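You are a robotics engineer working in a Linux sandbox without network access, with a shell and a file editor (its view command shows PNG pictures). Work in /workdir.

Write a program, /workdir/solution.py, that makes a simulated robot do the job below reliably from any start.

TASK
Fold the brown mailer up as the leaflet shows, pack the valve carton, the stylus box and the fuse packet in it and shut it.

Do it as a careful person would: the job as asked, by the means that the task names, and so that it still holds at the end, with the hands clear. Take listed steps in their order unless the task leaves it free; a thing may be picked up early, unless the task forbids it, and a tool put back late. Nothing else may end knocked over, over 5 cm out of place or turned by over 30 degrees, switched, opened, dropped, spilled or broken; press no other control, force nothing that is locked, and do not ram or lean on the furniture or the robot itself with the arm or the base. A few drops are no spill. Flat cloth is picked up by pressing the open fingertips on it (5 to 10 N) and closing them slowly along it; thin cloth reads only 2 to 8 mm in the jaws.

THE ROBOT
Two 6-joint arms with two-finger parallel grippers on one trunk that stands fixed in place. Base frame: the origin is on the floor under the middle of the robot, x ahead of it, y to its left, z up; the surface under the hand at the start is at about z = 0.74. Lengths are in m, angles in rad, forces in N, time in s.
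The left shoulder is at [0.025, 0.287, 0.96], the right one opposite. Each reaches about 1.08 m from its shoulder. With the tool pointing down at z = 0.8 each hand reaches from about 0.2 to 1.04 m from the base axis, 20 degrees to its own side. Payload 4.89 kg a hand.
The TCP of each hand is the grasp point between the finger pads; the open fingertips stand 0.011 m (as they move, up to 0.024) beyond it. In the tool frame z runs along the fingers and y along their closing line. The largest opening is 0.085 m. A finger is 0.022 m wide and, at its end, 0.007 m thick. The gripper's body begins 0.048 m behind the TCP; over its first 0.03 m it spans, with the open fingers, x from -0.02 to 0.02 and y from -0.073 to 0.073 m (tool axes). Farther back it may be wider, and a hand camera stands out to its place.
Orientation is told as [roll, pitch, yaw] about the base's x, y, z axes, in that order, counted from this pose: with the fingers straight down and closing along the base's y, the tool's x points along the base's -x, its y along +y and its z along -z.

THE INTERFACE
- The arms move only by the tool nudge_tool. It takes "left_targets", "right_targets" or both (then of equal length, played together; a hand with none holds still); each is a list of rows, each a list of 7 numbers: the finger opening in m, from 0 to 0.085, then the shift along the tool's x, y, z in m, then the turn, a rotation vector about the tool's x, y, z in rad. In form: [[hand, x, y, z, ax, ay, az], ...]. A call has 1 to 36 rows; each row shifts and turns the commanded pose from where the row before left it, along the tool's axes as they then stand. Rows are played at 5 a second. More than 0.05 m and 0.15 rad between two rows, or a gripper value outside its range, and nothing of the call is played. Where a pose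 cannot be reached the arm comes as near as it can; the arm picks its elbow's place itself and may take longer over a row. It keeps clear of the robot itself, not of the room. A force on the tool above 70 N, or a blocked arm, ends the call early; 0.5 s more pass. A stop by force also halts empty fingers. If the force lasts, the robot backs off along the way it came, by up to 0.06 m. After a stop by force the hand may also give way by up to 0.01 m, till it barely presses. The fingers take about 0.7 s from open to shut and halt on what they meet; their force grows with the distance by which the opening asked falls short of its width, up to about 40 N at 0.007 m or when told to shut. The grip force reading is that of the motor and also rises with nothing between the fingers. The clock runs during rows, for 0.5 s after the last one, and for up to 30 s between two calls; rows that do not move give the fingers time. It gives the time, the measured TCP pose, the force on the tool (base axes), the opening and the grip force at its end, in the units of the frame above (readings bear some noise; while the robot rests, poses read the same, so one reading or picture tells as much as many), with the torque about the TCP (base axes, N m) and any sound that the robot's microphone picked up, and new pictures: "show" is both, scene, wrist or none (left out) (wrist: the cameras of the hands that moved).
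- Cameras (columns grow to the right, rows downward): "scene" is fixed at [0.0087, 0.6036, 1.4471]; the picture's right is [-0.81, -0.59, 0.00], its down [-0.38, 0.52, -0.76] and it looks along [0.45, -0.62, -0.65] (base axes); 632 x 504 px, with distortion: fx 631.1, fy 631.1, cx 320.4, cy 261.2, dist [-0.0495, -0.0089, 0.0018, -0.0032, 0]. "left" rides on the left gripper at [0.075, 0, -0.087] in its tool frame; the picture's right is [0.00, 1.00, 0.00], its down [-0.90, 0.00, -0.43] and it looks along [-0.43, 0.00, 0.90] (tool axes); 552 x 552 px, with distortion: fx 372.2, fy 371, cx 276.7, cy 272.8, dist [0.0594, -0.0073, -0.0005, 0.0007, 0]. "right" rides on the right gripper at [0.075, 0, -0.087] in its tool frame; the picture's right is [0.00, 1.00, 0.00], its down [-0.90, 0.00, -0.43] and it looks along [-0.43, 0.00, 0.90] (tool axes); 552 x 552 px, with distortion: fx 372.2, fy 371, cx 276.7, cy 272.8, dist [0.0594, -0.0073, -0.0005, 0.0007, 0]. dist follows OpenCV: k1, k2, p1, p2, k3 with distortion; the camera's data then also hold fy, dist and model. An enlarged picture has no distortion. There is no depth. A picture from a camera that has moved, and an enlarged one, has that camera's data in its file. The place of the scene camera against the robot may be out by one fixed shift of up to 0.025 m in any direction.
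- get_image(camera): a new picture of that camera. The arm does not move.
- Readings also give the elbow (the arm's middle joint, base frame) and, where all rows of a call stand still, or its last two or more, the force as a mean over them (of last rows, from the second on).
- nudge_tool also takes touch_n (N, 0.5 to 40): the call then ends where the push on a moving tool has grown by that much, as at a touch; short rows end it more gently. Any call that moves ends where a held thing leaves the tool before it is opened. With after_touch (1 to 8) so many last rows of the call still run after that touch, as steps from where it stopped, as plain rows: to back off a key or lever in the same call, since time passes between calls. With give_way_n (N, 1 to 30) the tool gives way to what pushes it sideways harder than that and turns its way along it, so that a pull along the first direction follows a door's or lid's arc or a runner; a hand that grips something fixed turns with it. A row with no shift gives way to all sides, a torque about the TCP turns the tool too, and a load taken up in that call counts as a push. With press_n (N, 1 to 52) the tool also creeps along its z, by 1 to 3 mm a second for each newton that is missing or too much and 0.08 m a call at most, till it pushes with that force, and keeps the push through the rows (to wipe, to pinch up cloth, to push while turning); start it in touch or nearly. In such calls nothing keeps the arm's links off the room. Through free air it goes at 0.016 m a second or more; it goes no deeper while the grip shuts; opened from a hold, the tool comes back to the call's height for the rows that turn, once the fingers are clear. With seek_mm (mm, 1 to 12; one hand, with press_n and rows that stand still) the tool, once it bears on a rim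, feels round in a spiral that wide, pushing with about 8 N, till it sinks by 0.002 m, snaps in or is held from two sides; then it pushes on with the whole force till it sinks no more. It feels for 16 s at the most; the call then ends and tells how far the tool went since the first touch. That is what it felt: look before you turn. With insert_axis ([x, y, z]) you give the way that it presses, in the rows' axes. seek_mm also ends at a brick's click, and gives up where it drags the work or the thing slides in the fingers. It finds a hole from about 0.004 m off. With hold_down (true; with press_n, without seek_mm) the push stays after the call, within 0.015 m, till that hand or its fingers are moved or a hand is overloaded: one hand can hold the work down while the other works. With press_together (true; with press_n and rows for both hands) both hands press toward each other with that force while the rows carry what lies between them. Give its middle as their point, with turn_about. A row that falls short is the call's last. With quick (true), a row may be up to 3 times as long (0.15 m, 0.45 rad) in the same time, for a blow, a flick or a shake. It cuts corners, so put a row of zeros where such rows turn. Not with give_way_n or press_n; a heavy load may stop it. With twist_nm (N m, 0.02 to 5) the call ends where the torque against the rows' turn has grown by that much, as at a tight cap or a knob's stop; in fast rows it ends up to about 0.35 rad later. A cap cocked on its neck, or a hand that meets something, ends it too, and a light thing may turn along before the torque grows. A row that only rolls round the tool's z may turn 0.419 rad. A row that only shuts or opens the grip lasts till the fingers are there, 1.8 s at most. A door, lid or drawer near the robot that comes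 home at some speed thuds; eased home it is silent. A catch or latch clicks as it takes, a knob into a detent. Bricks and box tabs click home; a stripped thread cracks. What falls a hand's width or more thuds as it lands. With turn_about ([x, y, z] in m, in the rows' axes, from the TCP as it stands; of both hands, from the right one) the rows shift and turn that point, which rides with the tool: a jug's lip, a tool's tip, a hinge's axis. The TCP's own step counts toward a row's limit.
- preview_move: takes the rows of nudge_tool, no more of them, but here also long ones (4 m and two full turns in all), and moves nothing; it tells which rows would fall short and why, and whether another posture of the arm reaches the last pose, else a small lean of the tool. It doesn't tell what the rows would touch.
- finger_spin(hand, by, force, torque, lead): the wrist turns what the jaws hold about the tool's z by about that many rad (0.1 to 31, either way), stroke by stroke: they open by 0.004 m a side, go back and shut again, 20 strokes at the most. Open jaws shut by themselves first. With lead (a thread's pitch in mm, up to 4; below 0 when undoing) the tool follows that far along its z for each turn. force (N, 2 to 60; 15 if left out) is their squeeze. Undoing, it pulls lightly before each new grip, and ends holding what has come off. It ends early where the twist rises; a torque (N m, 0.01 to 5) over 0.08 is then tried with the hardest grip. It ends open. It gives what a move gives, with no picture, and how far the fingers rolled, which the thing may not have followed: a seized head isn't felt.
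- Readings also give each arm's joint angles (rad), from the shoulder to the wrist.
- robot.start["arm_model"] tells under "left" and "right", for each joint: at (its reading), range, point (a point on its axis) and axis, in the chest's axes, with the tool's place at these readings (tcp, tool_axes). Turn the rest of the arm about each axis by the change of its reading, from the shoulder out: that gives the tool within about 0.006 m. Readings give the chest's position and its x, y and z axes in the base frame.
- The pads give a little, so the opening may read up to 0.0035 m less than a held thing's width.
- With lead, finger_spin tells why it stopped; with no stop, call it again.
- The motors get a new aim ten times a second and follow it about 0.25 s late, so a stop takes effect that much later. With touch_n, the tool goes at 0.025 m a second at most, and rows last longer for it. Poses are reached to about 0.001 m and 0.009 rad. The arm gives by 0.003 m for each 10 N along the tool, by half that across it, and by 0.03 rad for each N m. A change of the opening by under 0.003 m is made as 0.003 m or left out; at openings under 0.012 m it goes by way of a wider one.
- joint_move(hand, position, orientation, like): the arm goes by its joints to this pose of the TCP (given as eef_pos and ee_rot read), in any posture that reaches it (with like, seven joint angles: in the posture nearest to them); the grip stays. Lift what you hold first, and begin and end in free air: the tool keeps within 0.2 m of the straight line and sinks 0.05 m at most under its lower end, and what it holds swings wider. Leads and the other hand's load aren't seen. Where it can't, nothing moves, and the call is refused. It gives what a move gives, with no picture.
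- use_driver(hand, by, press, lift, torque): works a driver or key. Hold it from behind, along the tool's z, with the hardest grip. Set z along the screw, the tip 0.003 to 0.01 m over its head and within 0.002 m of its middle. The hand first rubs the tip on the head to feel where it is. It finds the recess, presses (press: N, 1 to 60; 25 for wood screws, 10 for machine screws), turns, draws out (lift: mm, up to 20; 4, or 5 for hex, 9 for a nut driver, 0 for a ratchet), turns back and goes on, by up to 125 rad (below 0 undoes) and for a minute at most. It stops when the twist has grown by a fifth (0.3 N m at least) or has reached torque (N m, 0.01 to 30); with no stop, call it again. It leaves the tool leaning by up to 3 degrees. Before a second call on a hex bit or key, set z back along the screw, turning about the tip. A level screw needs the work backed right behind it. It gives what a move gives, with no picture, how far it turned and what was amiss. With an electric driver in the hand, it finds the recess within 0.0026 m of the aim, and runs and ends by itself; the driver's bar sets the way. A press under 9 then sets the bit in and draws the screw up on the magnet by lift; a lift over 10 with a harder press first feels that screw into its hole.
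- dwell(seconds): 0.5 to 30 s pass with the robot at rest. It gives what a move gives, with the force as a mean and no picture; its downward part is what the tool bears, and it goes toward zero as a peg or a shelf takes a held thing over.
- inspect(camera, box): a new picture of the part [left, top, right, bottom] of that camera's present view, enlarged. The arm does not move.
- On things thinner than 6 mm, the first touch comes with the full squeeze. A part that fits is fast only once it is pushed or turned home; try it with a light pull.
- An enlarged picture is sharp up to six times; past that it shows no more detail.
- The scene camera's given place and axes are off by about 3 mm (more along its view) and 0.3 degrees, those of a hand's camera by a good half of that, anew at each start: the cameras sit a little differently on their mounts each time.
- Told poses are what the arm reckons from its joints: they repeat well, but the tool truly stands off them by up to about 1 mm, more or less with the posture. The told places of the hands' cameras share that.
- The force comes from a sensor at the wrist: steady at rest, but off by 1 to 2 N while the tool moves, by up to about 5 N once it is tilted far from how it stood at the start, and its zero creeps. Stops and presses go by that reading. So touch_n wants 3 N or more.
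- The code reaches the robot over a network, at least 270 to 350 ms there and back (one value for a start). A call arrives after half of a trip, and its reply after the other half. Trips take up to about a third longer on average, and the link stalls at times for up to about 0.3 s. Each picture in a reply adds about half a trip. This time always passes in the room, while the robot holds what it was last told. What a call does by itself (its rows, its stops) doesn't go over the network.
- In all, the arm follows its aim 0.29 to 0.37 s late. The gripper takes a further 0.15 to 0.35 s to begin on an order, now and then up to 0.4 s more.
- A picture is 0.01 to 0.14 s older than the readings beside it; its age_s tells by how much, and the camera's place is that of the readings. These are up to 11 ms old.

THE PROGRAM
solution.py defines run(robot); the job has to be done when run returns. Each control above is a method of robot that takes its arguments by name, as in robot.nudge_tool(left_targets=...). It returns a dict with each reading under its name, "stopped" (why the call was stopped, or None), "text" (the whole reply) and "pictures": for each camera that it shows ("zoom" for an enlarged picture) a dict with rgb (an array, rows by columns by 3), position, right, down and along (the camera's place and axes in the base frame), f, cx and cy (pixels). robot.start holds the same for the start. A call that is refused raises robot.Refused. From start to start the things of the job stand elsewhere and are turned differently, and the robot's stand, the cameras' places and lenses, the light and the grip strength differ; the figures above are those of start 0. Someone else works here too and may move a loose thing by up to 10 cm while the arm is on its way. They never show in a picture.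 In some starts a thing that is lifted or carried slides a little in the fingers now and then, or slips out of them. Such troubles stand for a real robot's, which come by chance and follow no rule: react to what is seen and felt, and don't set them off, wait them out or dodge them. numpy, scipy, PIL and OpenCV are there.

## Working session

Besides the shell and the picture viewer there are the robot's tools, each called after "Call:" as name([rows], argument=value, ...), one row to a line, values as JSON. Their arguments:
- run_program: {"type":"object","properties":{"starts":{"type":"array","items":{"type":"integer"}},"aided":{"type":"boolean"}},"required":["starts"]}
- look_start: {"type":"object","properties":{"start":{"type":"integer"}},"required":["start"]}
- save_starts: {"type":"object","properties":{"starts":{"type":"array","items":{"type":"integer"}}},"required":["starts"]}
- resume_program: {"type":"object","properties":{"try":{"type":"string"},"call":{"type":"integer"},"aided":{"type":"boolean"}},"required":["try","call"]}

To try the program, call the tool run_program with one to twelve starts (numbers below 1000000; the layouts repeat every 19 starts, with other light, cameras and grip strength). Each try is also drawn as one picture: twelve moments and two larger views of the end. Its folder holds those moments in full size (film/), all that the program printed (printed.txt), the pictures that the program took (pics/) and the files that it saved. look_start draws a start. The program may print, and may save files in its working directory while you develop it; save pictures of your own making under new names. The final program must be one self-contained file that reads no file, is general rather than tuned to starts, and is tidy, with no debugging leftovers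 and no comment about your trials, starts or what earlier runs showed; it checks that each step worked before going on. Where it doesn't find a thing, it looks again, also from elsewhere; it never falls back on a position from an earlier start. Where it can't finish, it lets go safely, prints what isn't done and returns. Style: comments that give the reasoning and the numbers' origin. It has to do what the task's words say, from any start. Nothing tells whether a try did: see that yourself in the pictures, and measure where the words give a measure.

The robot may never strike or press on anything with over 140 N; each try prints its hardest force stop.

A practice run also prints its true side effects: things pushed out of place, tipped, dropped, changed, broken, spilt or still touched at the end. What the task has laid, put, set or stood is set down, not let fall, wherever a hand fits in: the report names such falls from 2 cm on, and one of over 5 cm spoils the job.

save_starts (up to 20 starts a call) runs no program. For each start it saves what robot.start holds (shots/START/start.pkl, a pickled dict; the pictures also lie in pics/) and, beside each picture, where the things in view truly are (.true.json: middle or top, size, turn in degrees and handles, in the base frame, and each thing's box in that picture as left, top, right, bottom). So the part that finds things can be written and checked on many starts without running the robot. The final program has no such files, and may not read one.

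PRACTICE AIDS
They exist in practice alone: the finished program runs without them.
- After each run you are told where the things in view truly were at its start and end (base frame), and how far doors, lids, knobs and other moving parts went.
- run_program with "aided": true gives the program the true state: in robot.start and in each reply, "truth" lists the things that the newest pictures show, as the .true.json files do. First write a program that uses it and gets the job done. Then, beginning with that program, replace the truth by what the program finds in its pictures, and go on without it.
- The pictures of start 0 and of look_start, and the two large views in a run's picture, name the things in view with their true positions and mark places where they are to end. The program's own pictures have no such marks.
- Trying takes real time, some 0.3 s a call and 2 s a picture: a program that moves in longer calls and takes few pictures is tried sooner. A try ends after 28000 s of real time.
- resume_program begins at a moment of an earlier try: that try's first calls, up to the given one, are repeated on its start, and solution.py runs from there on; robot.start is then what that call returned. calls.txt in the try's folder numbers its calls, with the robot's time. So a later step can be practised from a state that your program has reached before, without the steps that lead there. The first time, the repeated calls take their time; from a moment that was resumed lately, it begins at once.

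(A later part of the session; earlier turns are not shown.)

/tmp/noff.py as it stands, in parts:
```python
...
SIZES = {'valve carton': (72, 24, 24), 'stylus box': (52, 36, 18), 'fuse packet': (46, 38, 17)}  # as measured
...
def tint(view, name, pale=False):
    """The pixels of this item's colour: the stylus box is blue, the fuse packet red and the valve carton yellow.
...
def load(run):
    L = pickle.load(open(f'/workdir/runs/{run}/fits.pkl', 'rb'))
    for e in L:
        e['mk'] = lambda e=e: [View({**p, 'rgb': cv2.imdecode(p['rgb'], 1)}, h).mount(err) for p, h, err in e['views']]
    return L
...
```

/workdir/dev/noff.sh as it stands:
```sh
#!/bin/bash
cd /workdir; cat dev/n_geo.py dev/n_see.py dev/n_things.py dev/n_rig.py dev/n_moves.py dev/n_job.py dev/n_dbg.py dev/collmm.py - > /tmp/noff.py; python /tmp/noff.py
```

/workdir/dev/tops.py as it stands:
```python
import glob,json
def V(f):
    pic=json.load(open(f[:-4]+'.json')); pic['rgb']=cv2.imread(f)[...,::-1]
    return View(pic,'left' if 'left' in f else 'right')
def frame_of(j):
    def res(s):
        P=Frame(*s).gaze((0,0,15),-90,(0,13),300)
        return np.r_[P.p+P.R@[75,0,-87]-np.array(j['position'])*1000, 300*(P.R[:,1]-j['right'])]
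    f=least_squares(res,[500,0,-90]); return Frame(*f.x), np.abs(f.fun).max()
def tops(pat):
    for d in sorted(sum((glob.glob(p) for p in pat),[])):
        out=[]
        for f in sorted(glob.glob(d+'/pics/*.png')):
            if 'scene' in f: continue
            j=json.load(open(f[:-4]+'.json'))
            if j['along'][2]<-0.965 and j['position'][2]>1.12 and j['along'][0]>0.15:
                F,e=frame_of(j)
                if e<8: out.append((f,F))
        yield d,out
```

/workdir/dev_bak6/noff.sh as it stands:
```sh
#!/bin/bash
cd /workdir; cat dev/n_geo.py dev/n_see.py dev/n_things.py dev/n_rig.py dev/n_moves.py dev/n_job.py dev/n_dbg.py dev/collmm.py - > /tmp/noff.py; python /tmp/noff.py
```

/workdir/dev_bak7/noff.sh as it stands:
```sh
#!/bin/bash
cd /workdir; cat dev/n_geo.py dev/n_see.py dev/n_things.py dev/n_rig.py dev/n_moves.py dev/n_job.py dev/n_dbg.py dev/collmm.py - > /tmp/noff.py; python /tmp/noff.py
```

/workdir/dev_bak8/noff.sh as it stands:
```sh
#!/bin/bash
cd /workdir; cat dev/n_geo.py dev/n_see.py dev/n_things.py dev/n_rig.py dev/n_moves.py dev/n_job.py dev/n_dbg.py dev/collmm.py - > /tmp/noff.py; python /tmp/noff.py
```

View /tmp/contents.png

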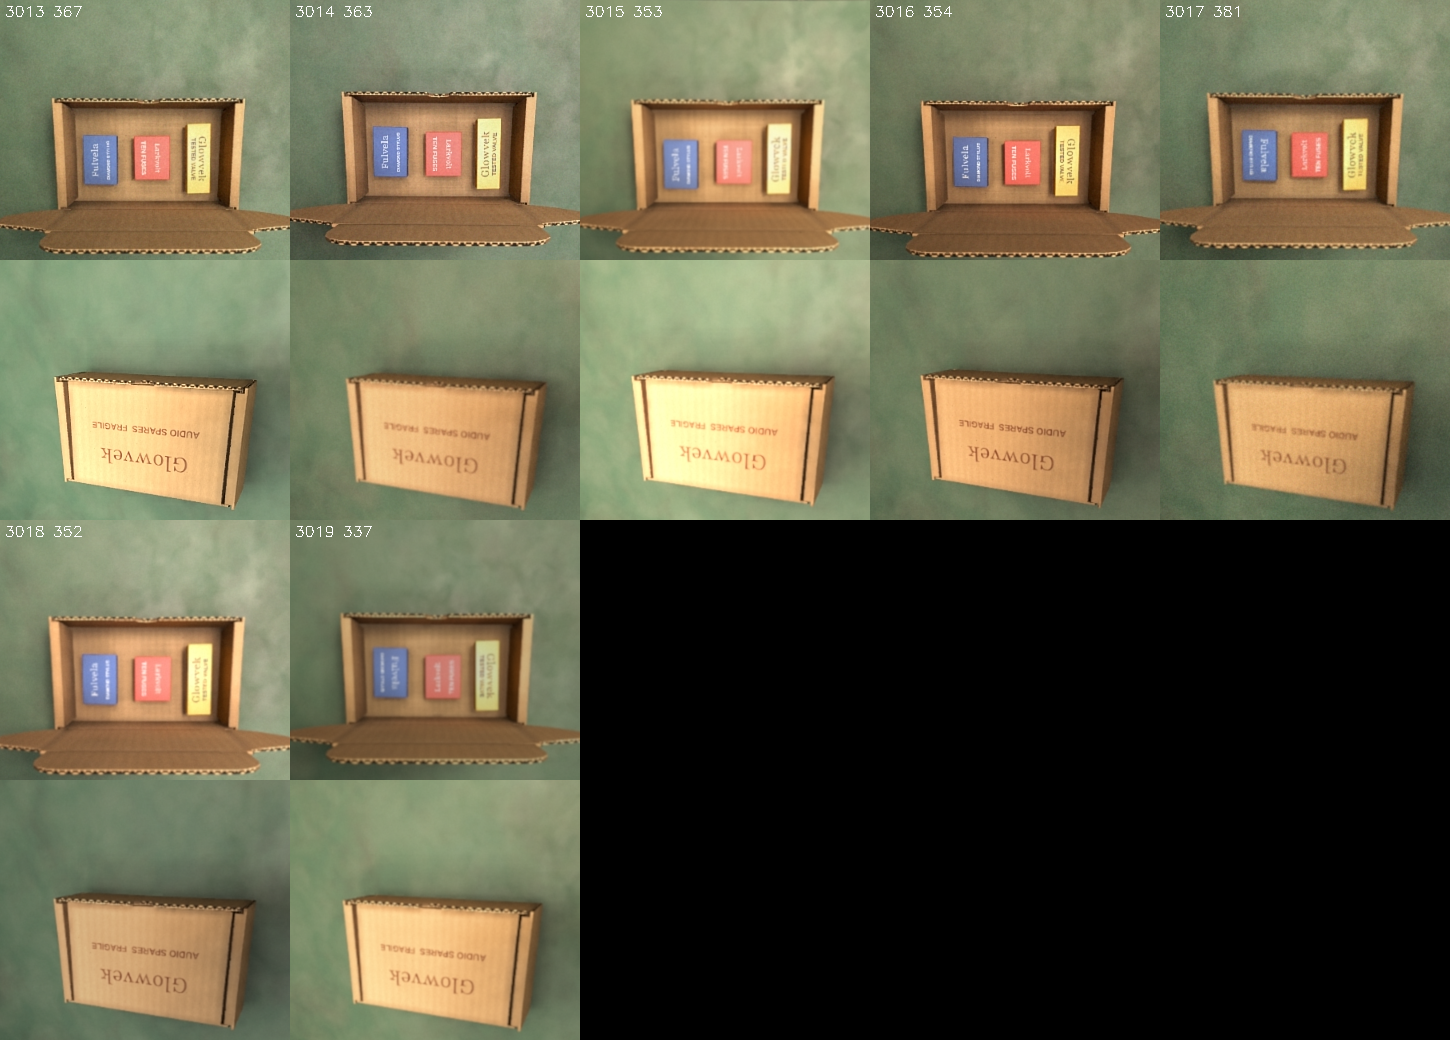

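View /tmp/extra.png

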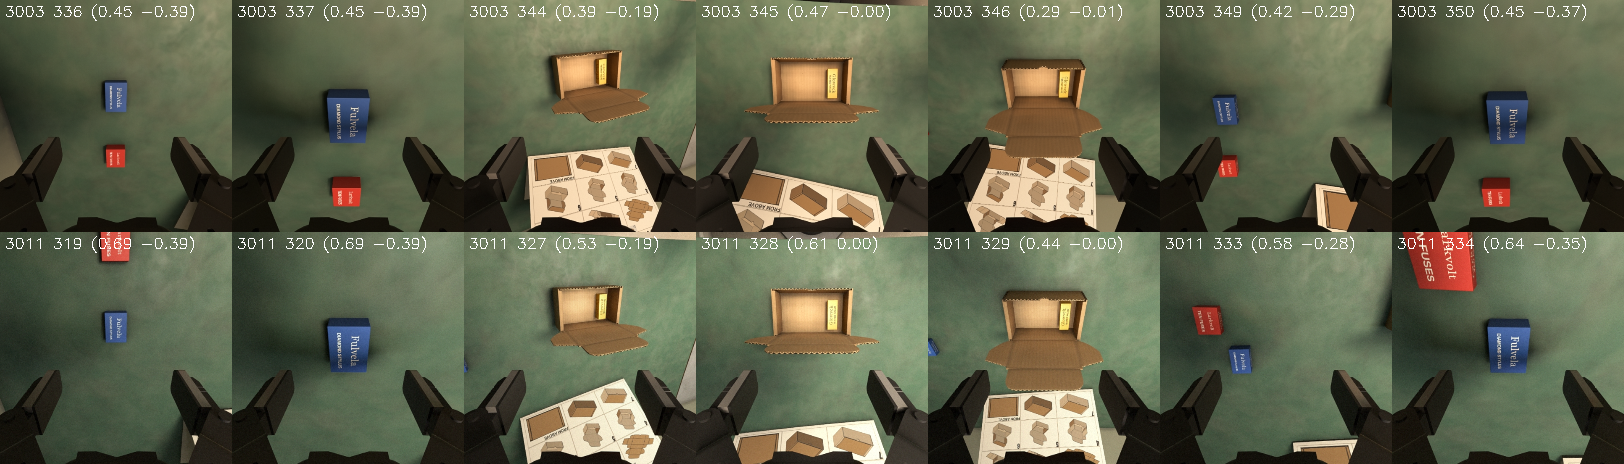

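```bash
cd /workdir; cat > /tmp/s.py <<'E'
for d in sorted(glob.glob('/workdir/runs/07[23]_start*')):
    s=[]
    for f in sorted(glob.glob(d+'/pics/*.png')):
        if 'scene' in f: continue
        j=json.load(open(f[:-4]+'.json'))
        if j['position'][2]<0.91:
            v=V(f); c=[tint(v,n)[200:420,170:380].sum() for n in SIZES]
            s.append('%s%s(%.2f,%.2f)'%('VSF'[int(np.argmax(c))],f.split('/')[-1][:3],*j['position'][:2]))
    print(d[-4:],' '.join(s))
t=[]
for d,o in tops(['/workdir/runs/073_start3017']):
    for f,F in o:
        a=cv2.resize(cv2.imread(f)[0:400,40:512],None,fx=.55,fy=.55)
        cv2.putText(a,d[-4:]+' '+f.split('/')[-1][:3],(4,16),0,.5,(255,255,255),1); t.append(a)
cv2.imwrite('/tmp/extra.png',np.hstack(t))
E
cat dev/tops.py /tmp/s.py | dev/noff.sh
```

```text
3001 S030(0.53,-0.32) S036(0.58,-0.25) V051(0.65,0.33) F066(0.68,-0.04) V312(0.59,0.39) S334(0.56,-0.39) F356(0.66,-0.39)
3002 S030(0.64,-0.44) F046(0.27,-0.36) V060(0.49,0.27) V304(0.46,0.39) S326(0.56,-0.40) F348(0.31,-0.40) F352(0.39,-0.38)
3003 S030(0.47,-0.25) V045(0.44,0.29) F060(0.60,-0.20) V315(0.43,0.39) S337(0.45,-0.39) S350(0.45,-0.37) F373(0.58,-0.39)
3004 V030(0.55,0.24) F046(0.37,-0.24) V061(0.48,-0.21) S066(0.40,-0.25) V312(0.47,0.39) S334(0.41,-0.39) F356(0.31,-0.39)
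3005 S030(0.65,-0.27) F046(0.48,-0.24) V060(0.50,0.31) V298(0.45,0.39) S320(0.60,-0.39) F341(0.42,-0.39)
3006 F038(0.41,-0.29) V053(0.24,0.20) S067(0.46,-0.14) V310(0.31,0.39) S332(0.48,-0.40) F354(0.38,-0.39)
3007 S030(0.34,-0.40) S036(0.31,-0.19) F051(0.44,-0.21) V066(0.38,0.16) V317(0.34,0.39) S339(0.30,-0.39) F362(0.40,-0.39)
3008 F030(0.56,-0.36) S046(0.62,-0.19) V061(0.40,0.21) V307(0.37,0.39) S329(0.58,-0.39) F351(0.48,-0.39)
3009 S030(0.44,-0.24) V046(0.26,0.26) F060(0.59,-0.13) V310(0.31,0.39) S331(0.41,-0.39) F353(0.51,-0.39)
3010 F030(0.33,-0.37) F044(0.32,-0.38) S059(0.42,-0.28) V073(0.41,0.31) V315(0.34,0.39) S337(0.41,-0.40) F359(0.31,-0.39)
3011 F030(0.58,-0.26) V045(0.69,0.25) S060(0.78,-0.24) V298(0.67,0.39) S320(0.69,-0.39) S334(0.64,-0.35) F356(0.57,-0.39)
3012 S030(0.65,-0.38) V045(0.50,0.28) F060(0.73,-0.23) V303(0.47,0.39) S325(0.64,-0.40) F348(0.53,-0.40)
3013 S030(0.74,-0.26) F046(0.52,-0.24) V061(0.69,0.18) V312(0.65,0.39) S334(0.67,-0.39) F357(0.46,-0.39)
3014 F030(0.37,-0.35) F036(0.30,-0.36) S051(0.46,-0.24) V065(0.55,0.22) V308(0.54,0.39) S330(0.45,-0.39) F352(0.31,-0.39)
3015 F030(0.45,-0.36) V046(0.53,0.28) S060(0.63,-0.16) V298(0.52,0.39) S320(0.60,-0.39) F342(0.41,-0.39)
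3016 F030(0.53,-0.29) V045(0.61,0.26) S060(0.47,-0.40) V298(0.55,0.39) S321(0.40,-0.39) F343(0.50,-0.39)
3017 V030(0.43,0.28) S046(0.50,-0.24) F062(0.29,-0.16) V307(0.39,0.39) S329(0.47,-0.39) F352(0.31,-0.38) F370(0.39,-0.19)
3018 F030(0.55,-0.37) V045(0.50,0.30) S060(0.71,-0.19) V297(0.49,0.39) S319(0.69,-0.39) F341(0.53,-0.39)
3019 S030(0.52,-0.30) V045(0.51,0.18) V282(0.48,0.39) S304(0.50,-0.39) F327(0.37,-0.46)
```

View /tmp/extra.png

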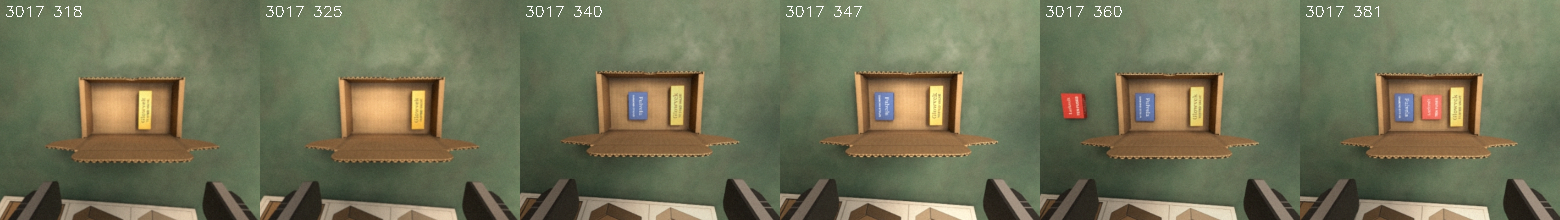

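View /workdir/runs/073_start3017/film.png

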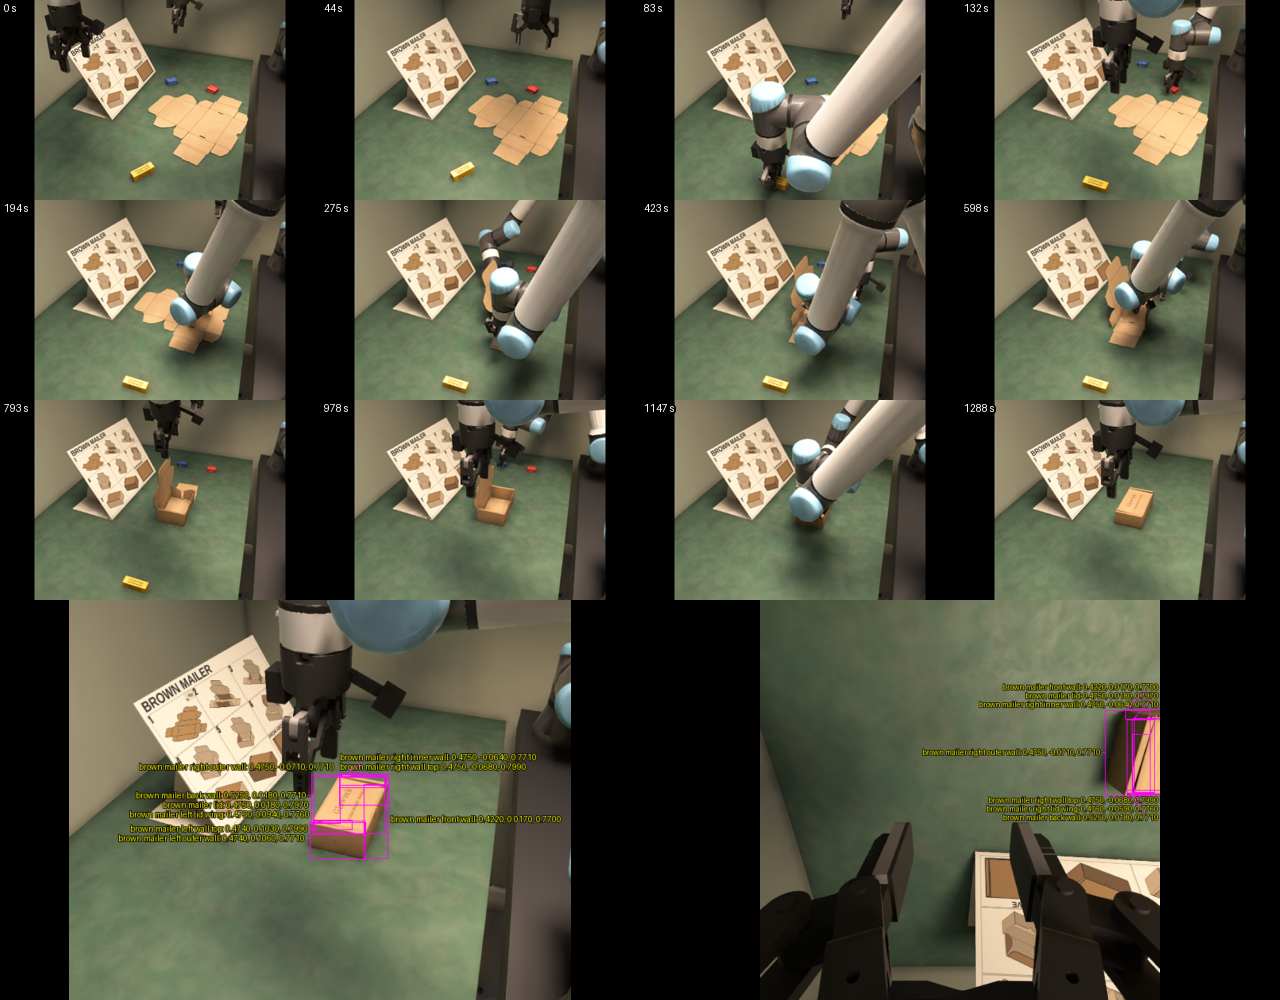

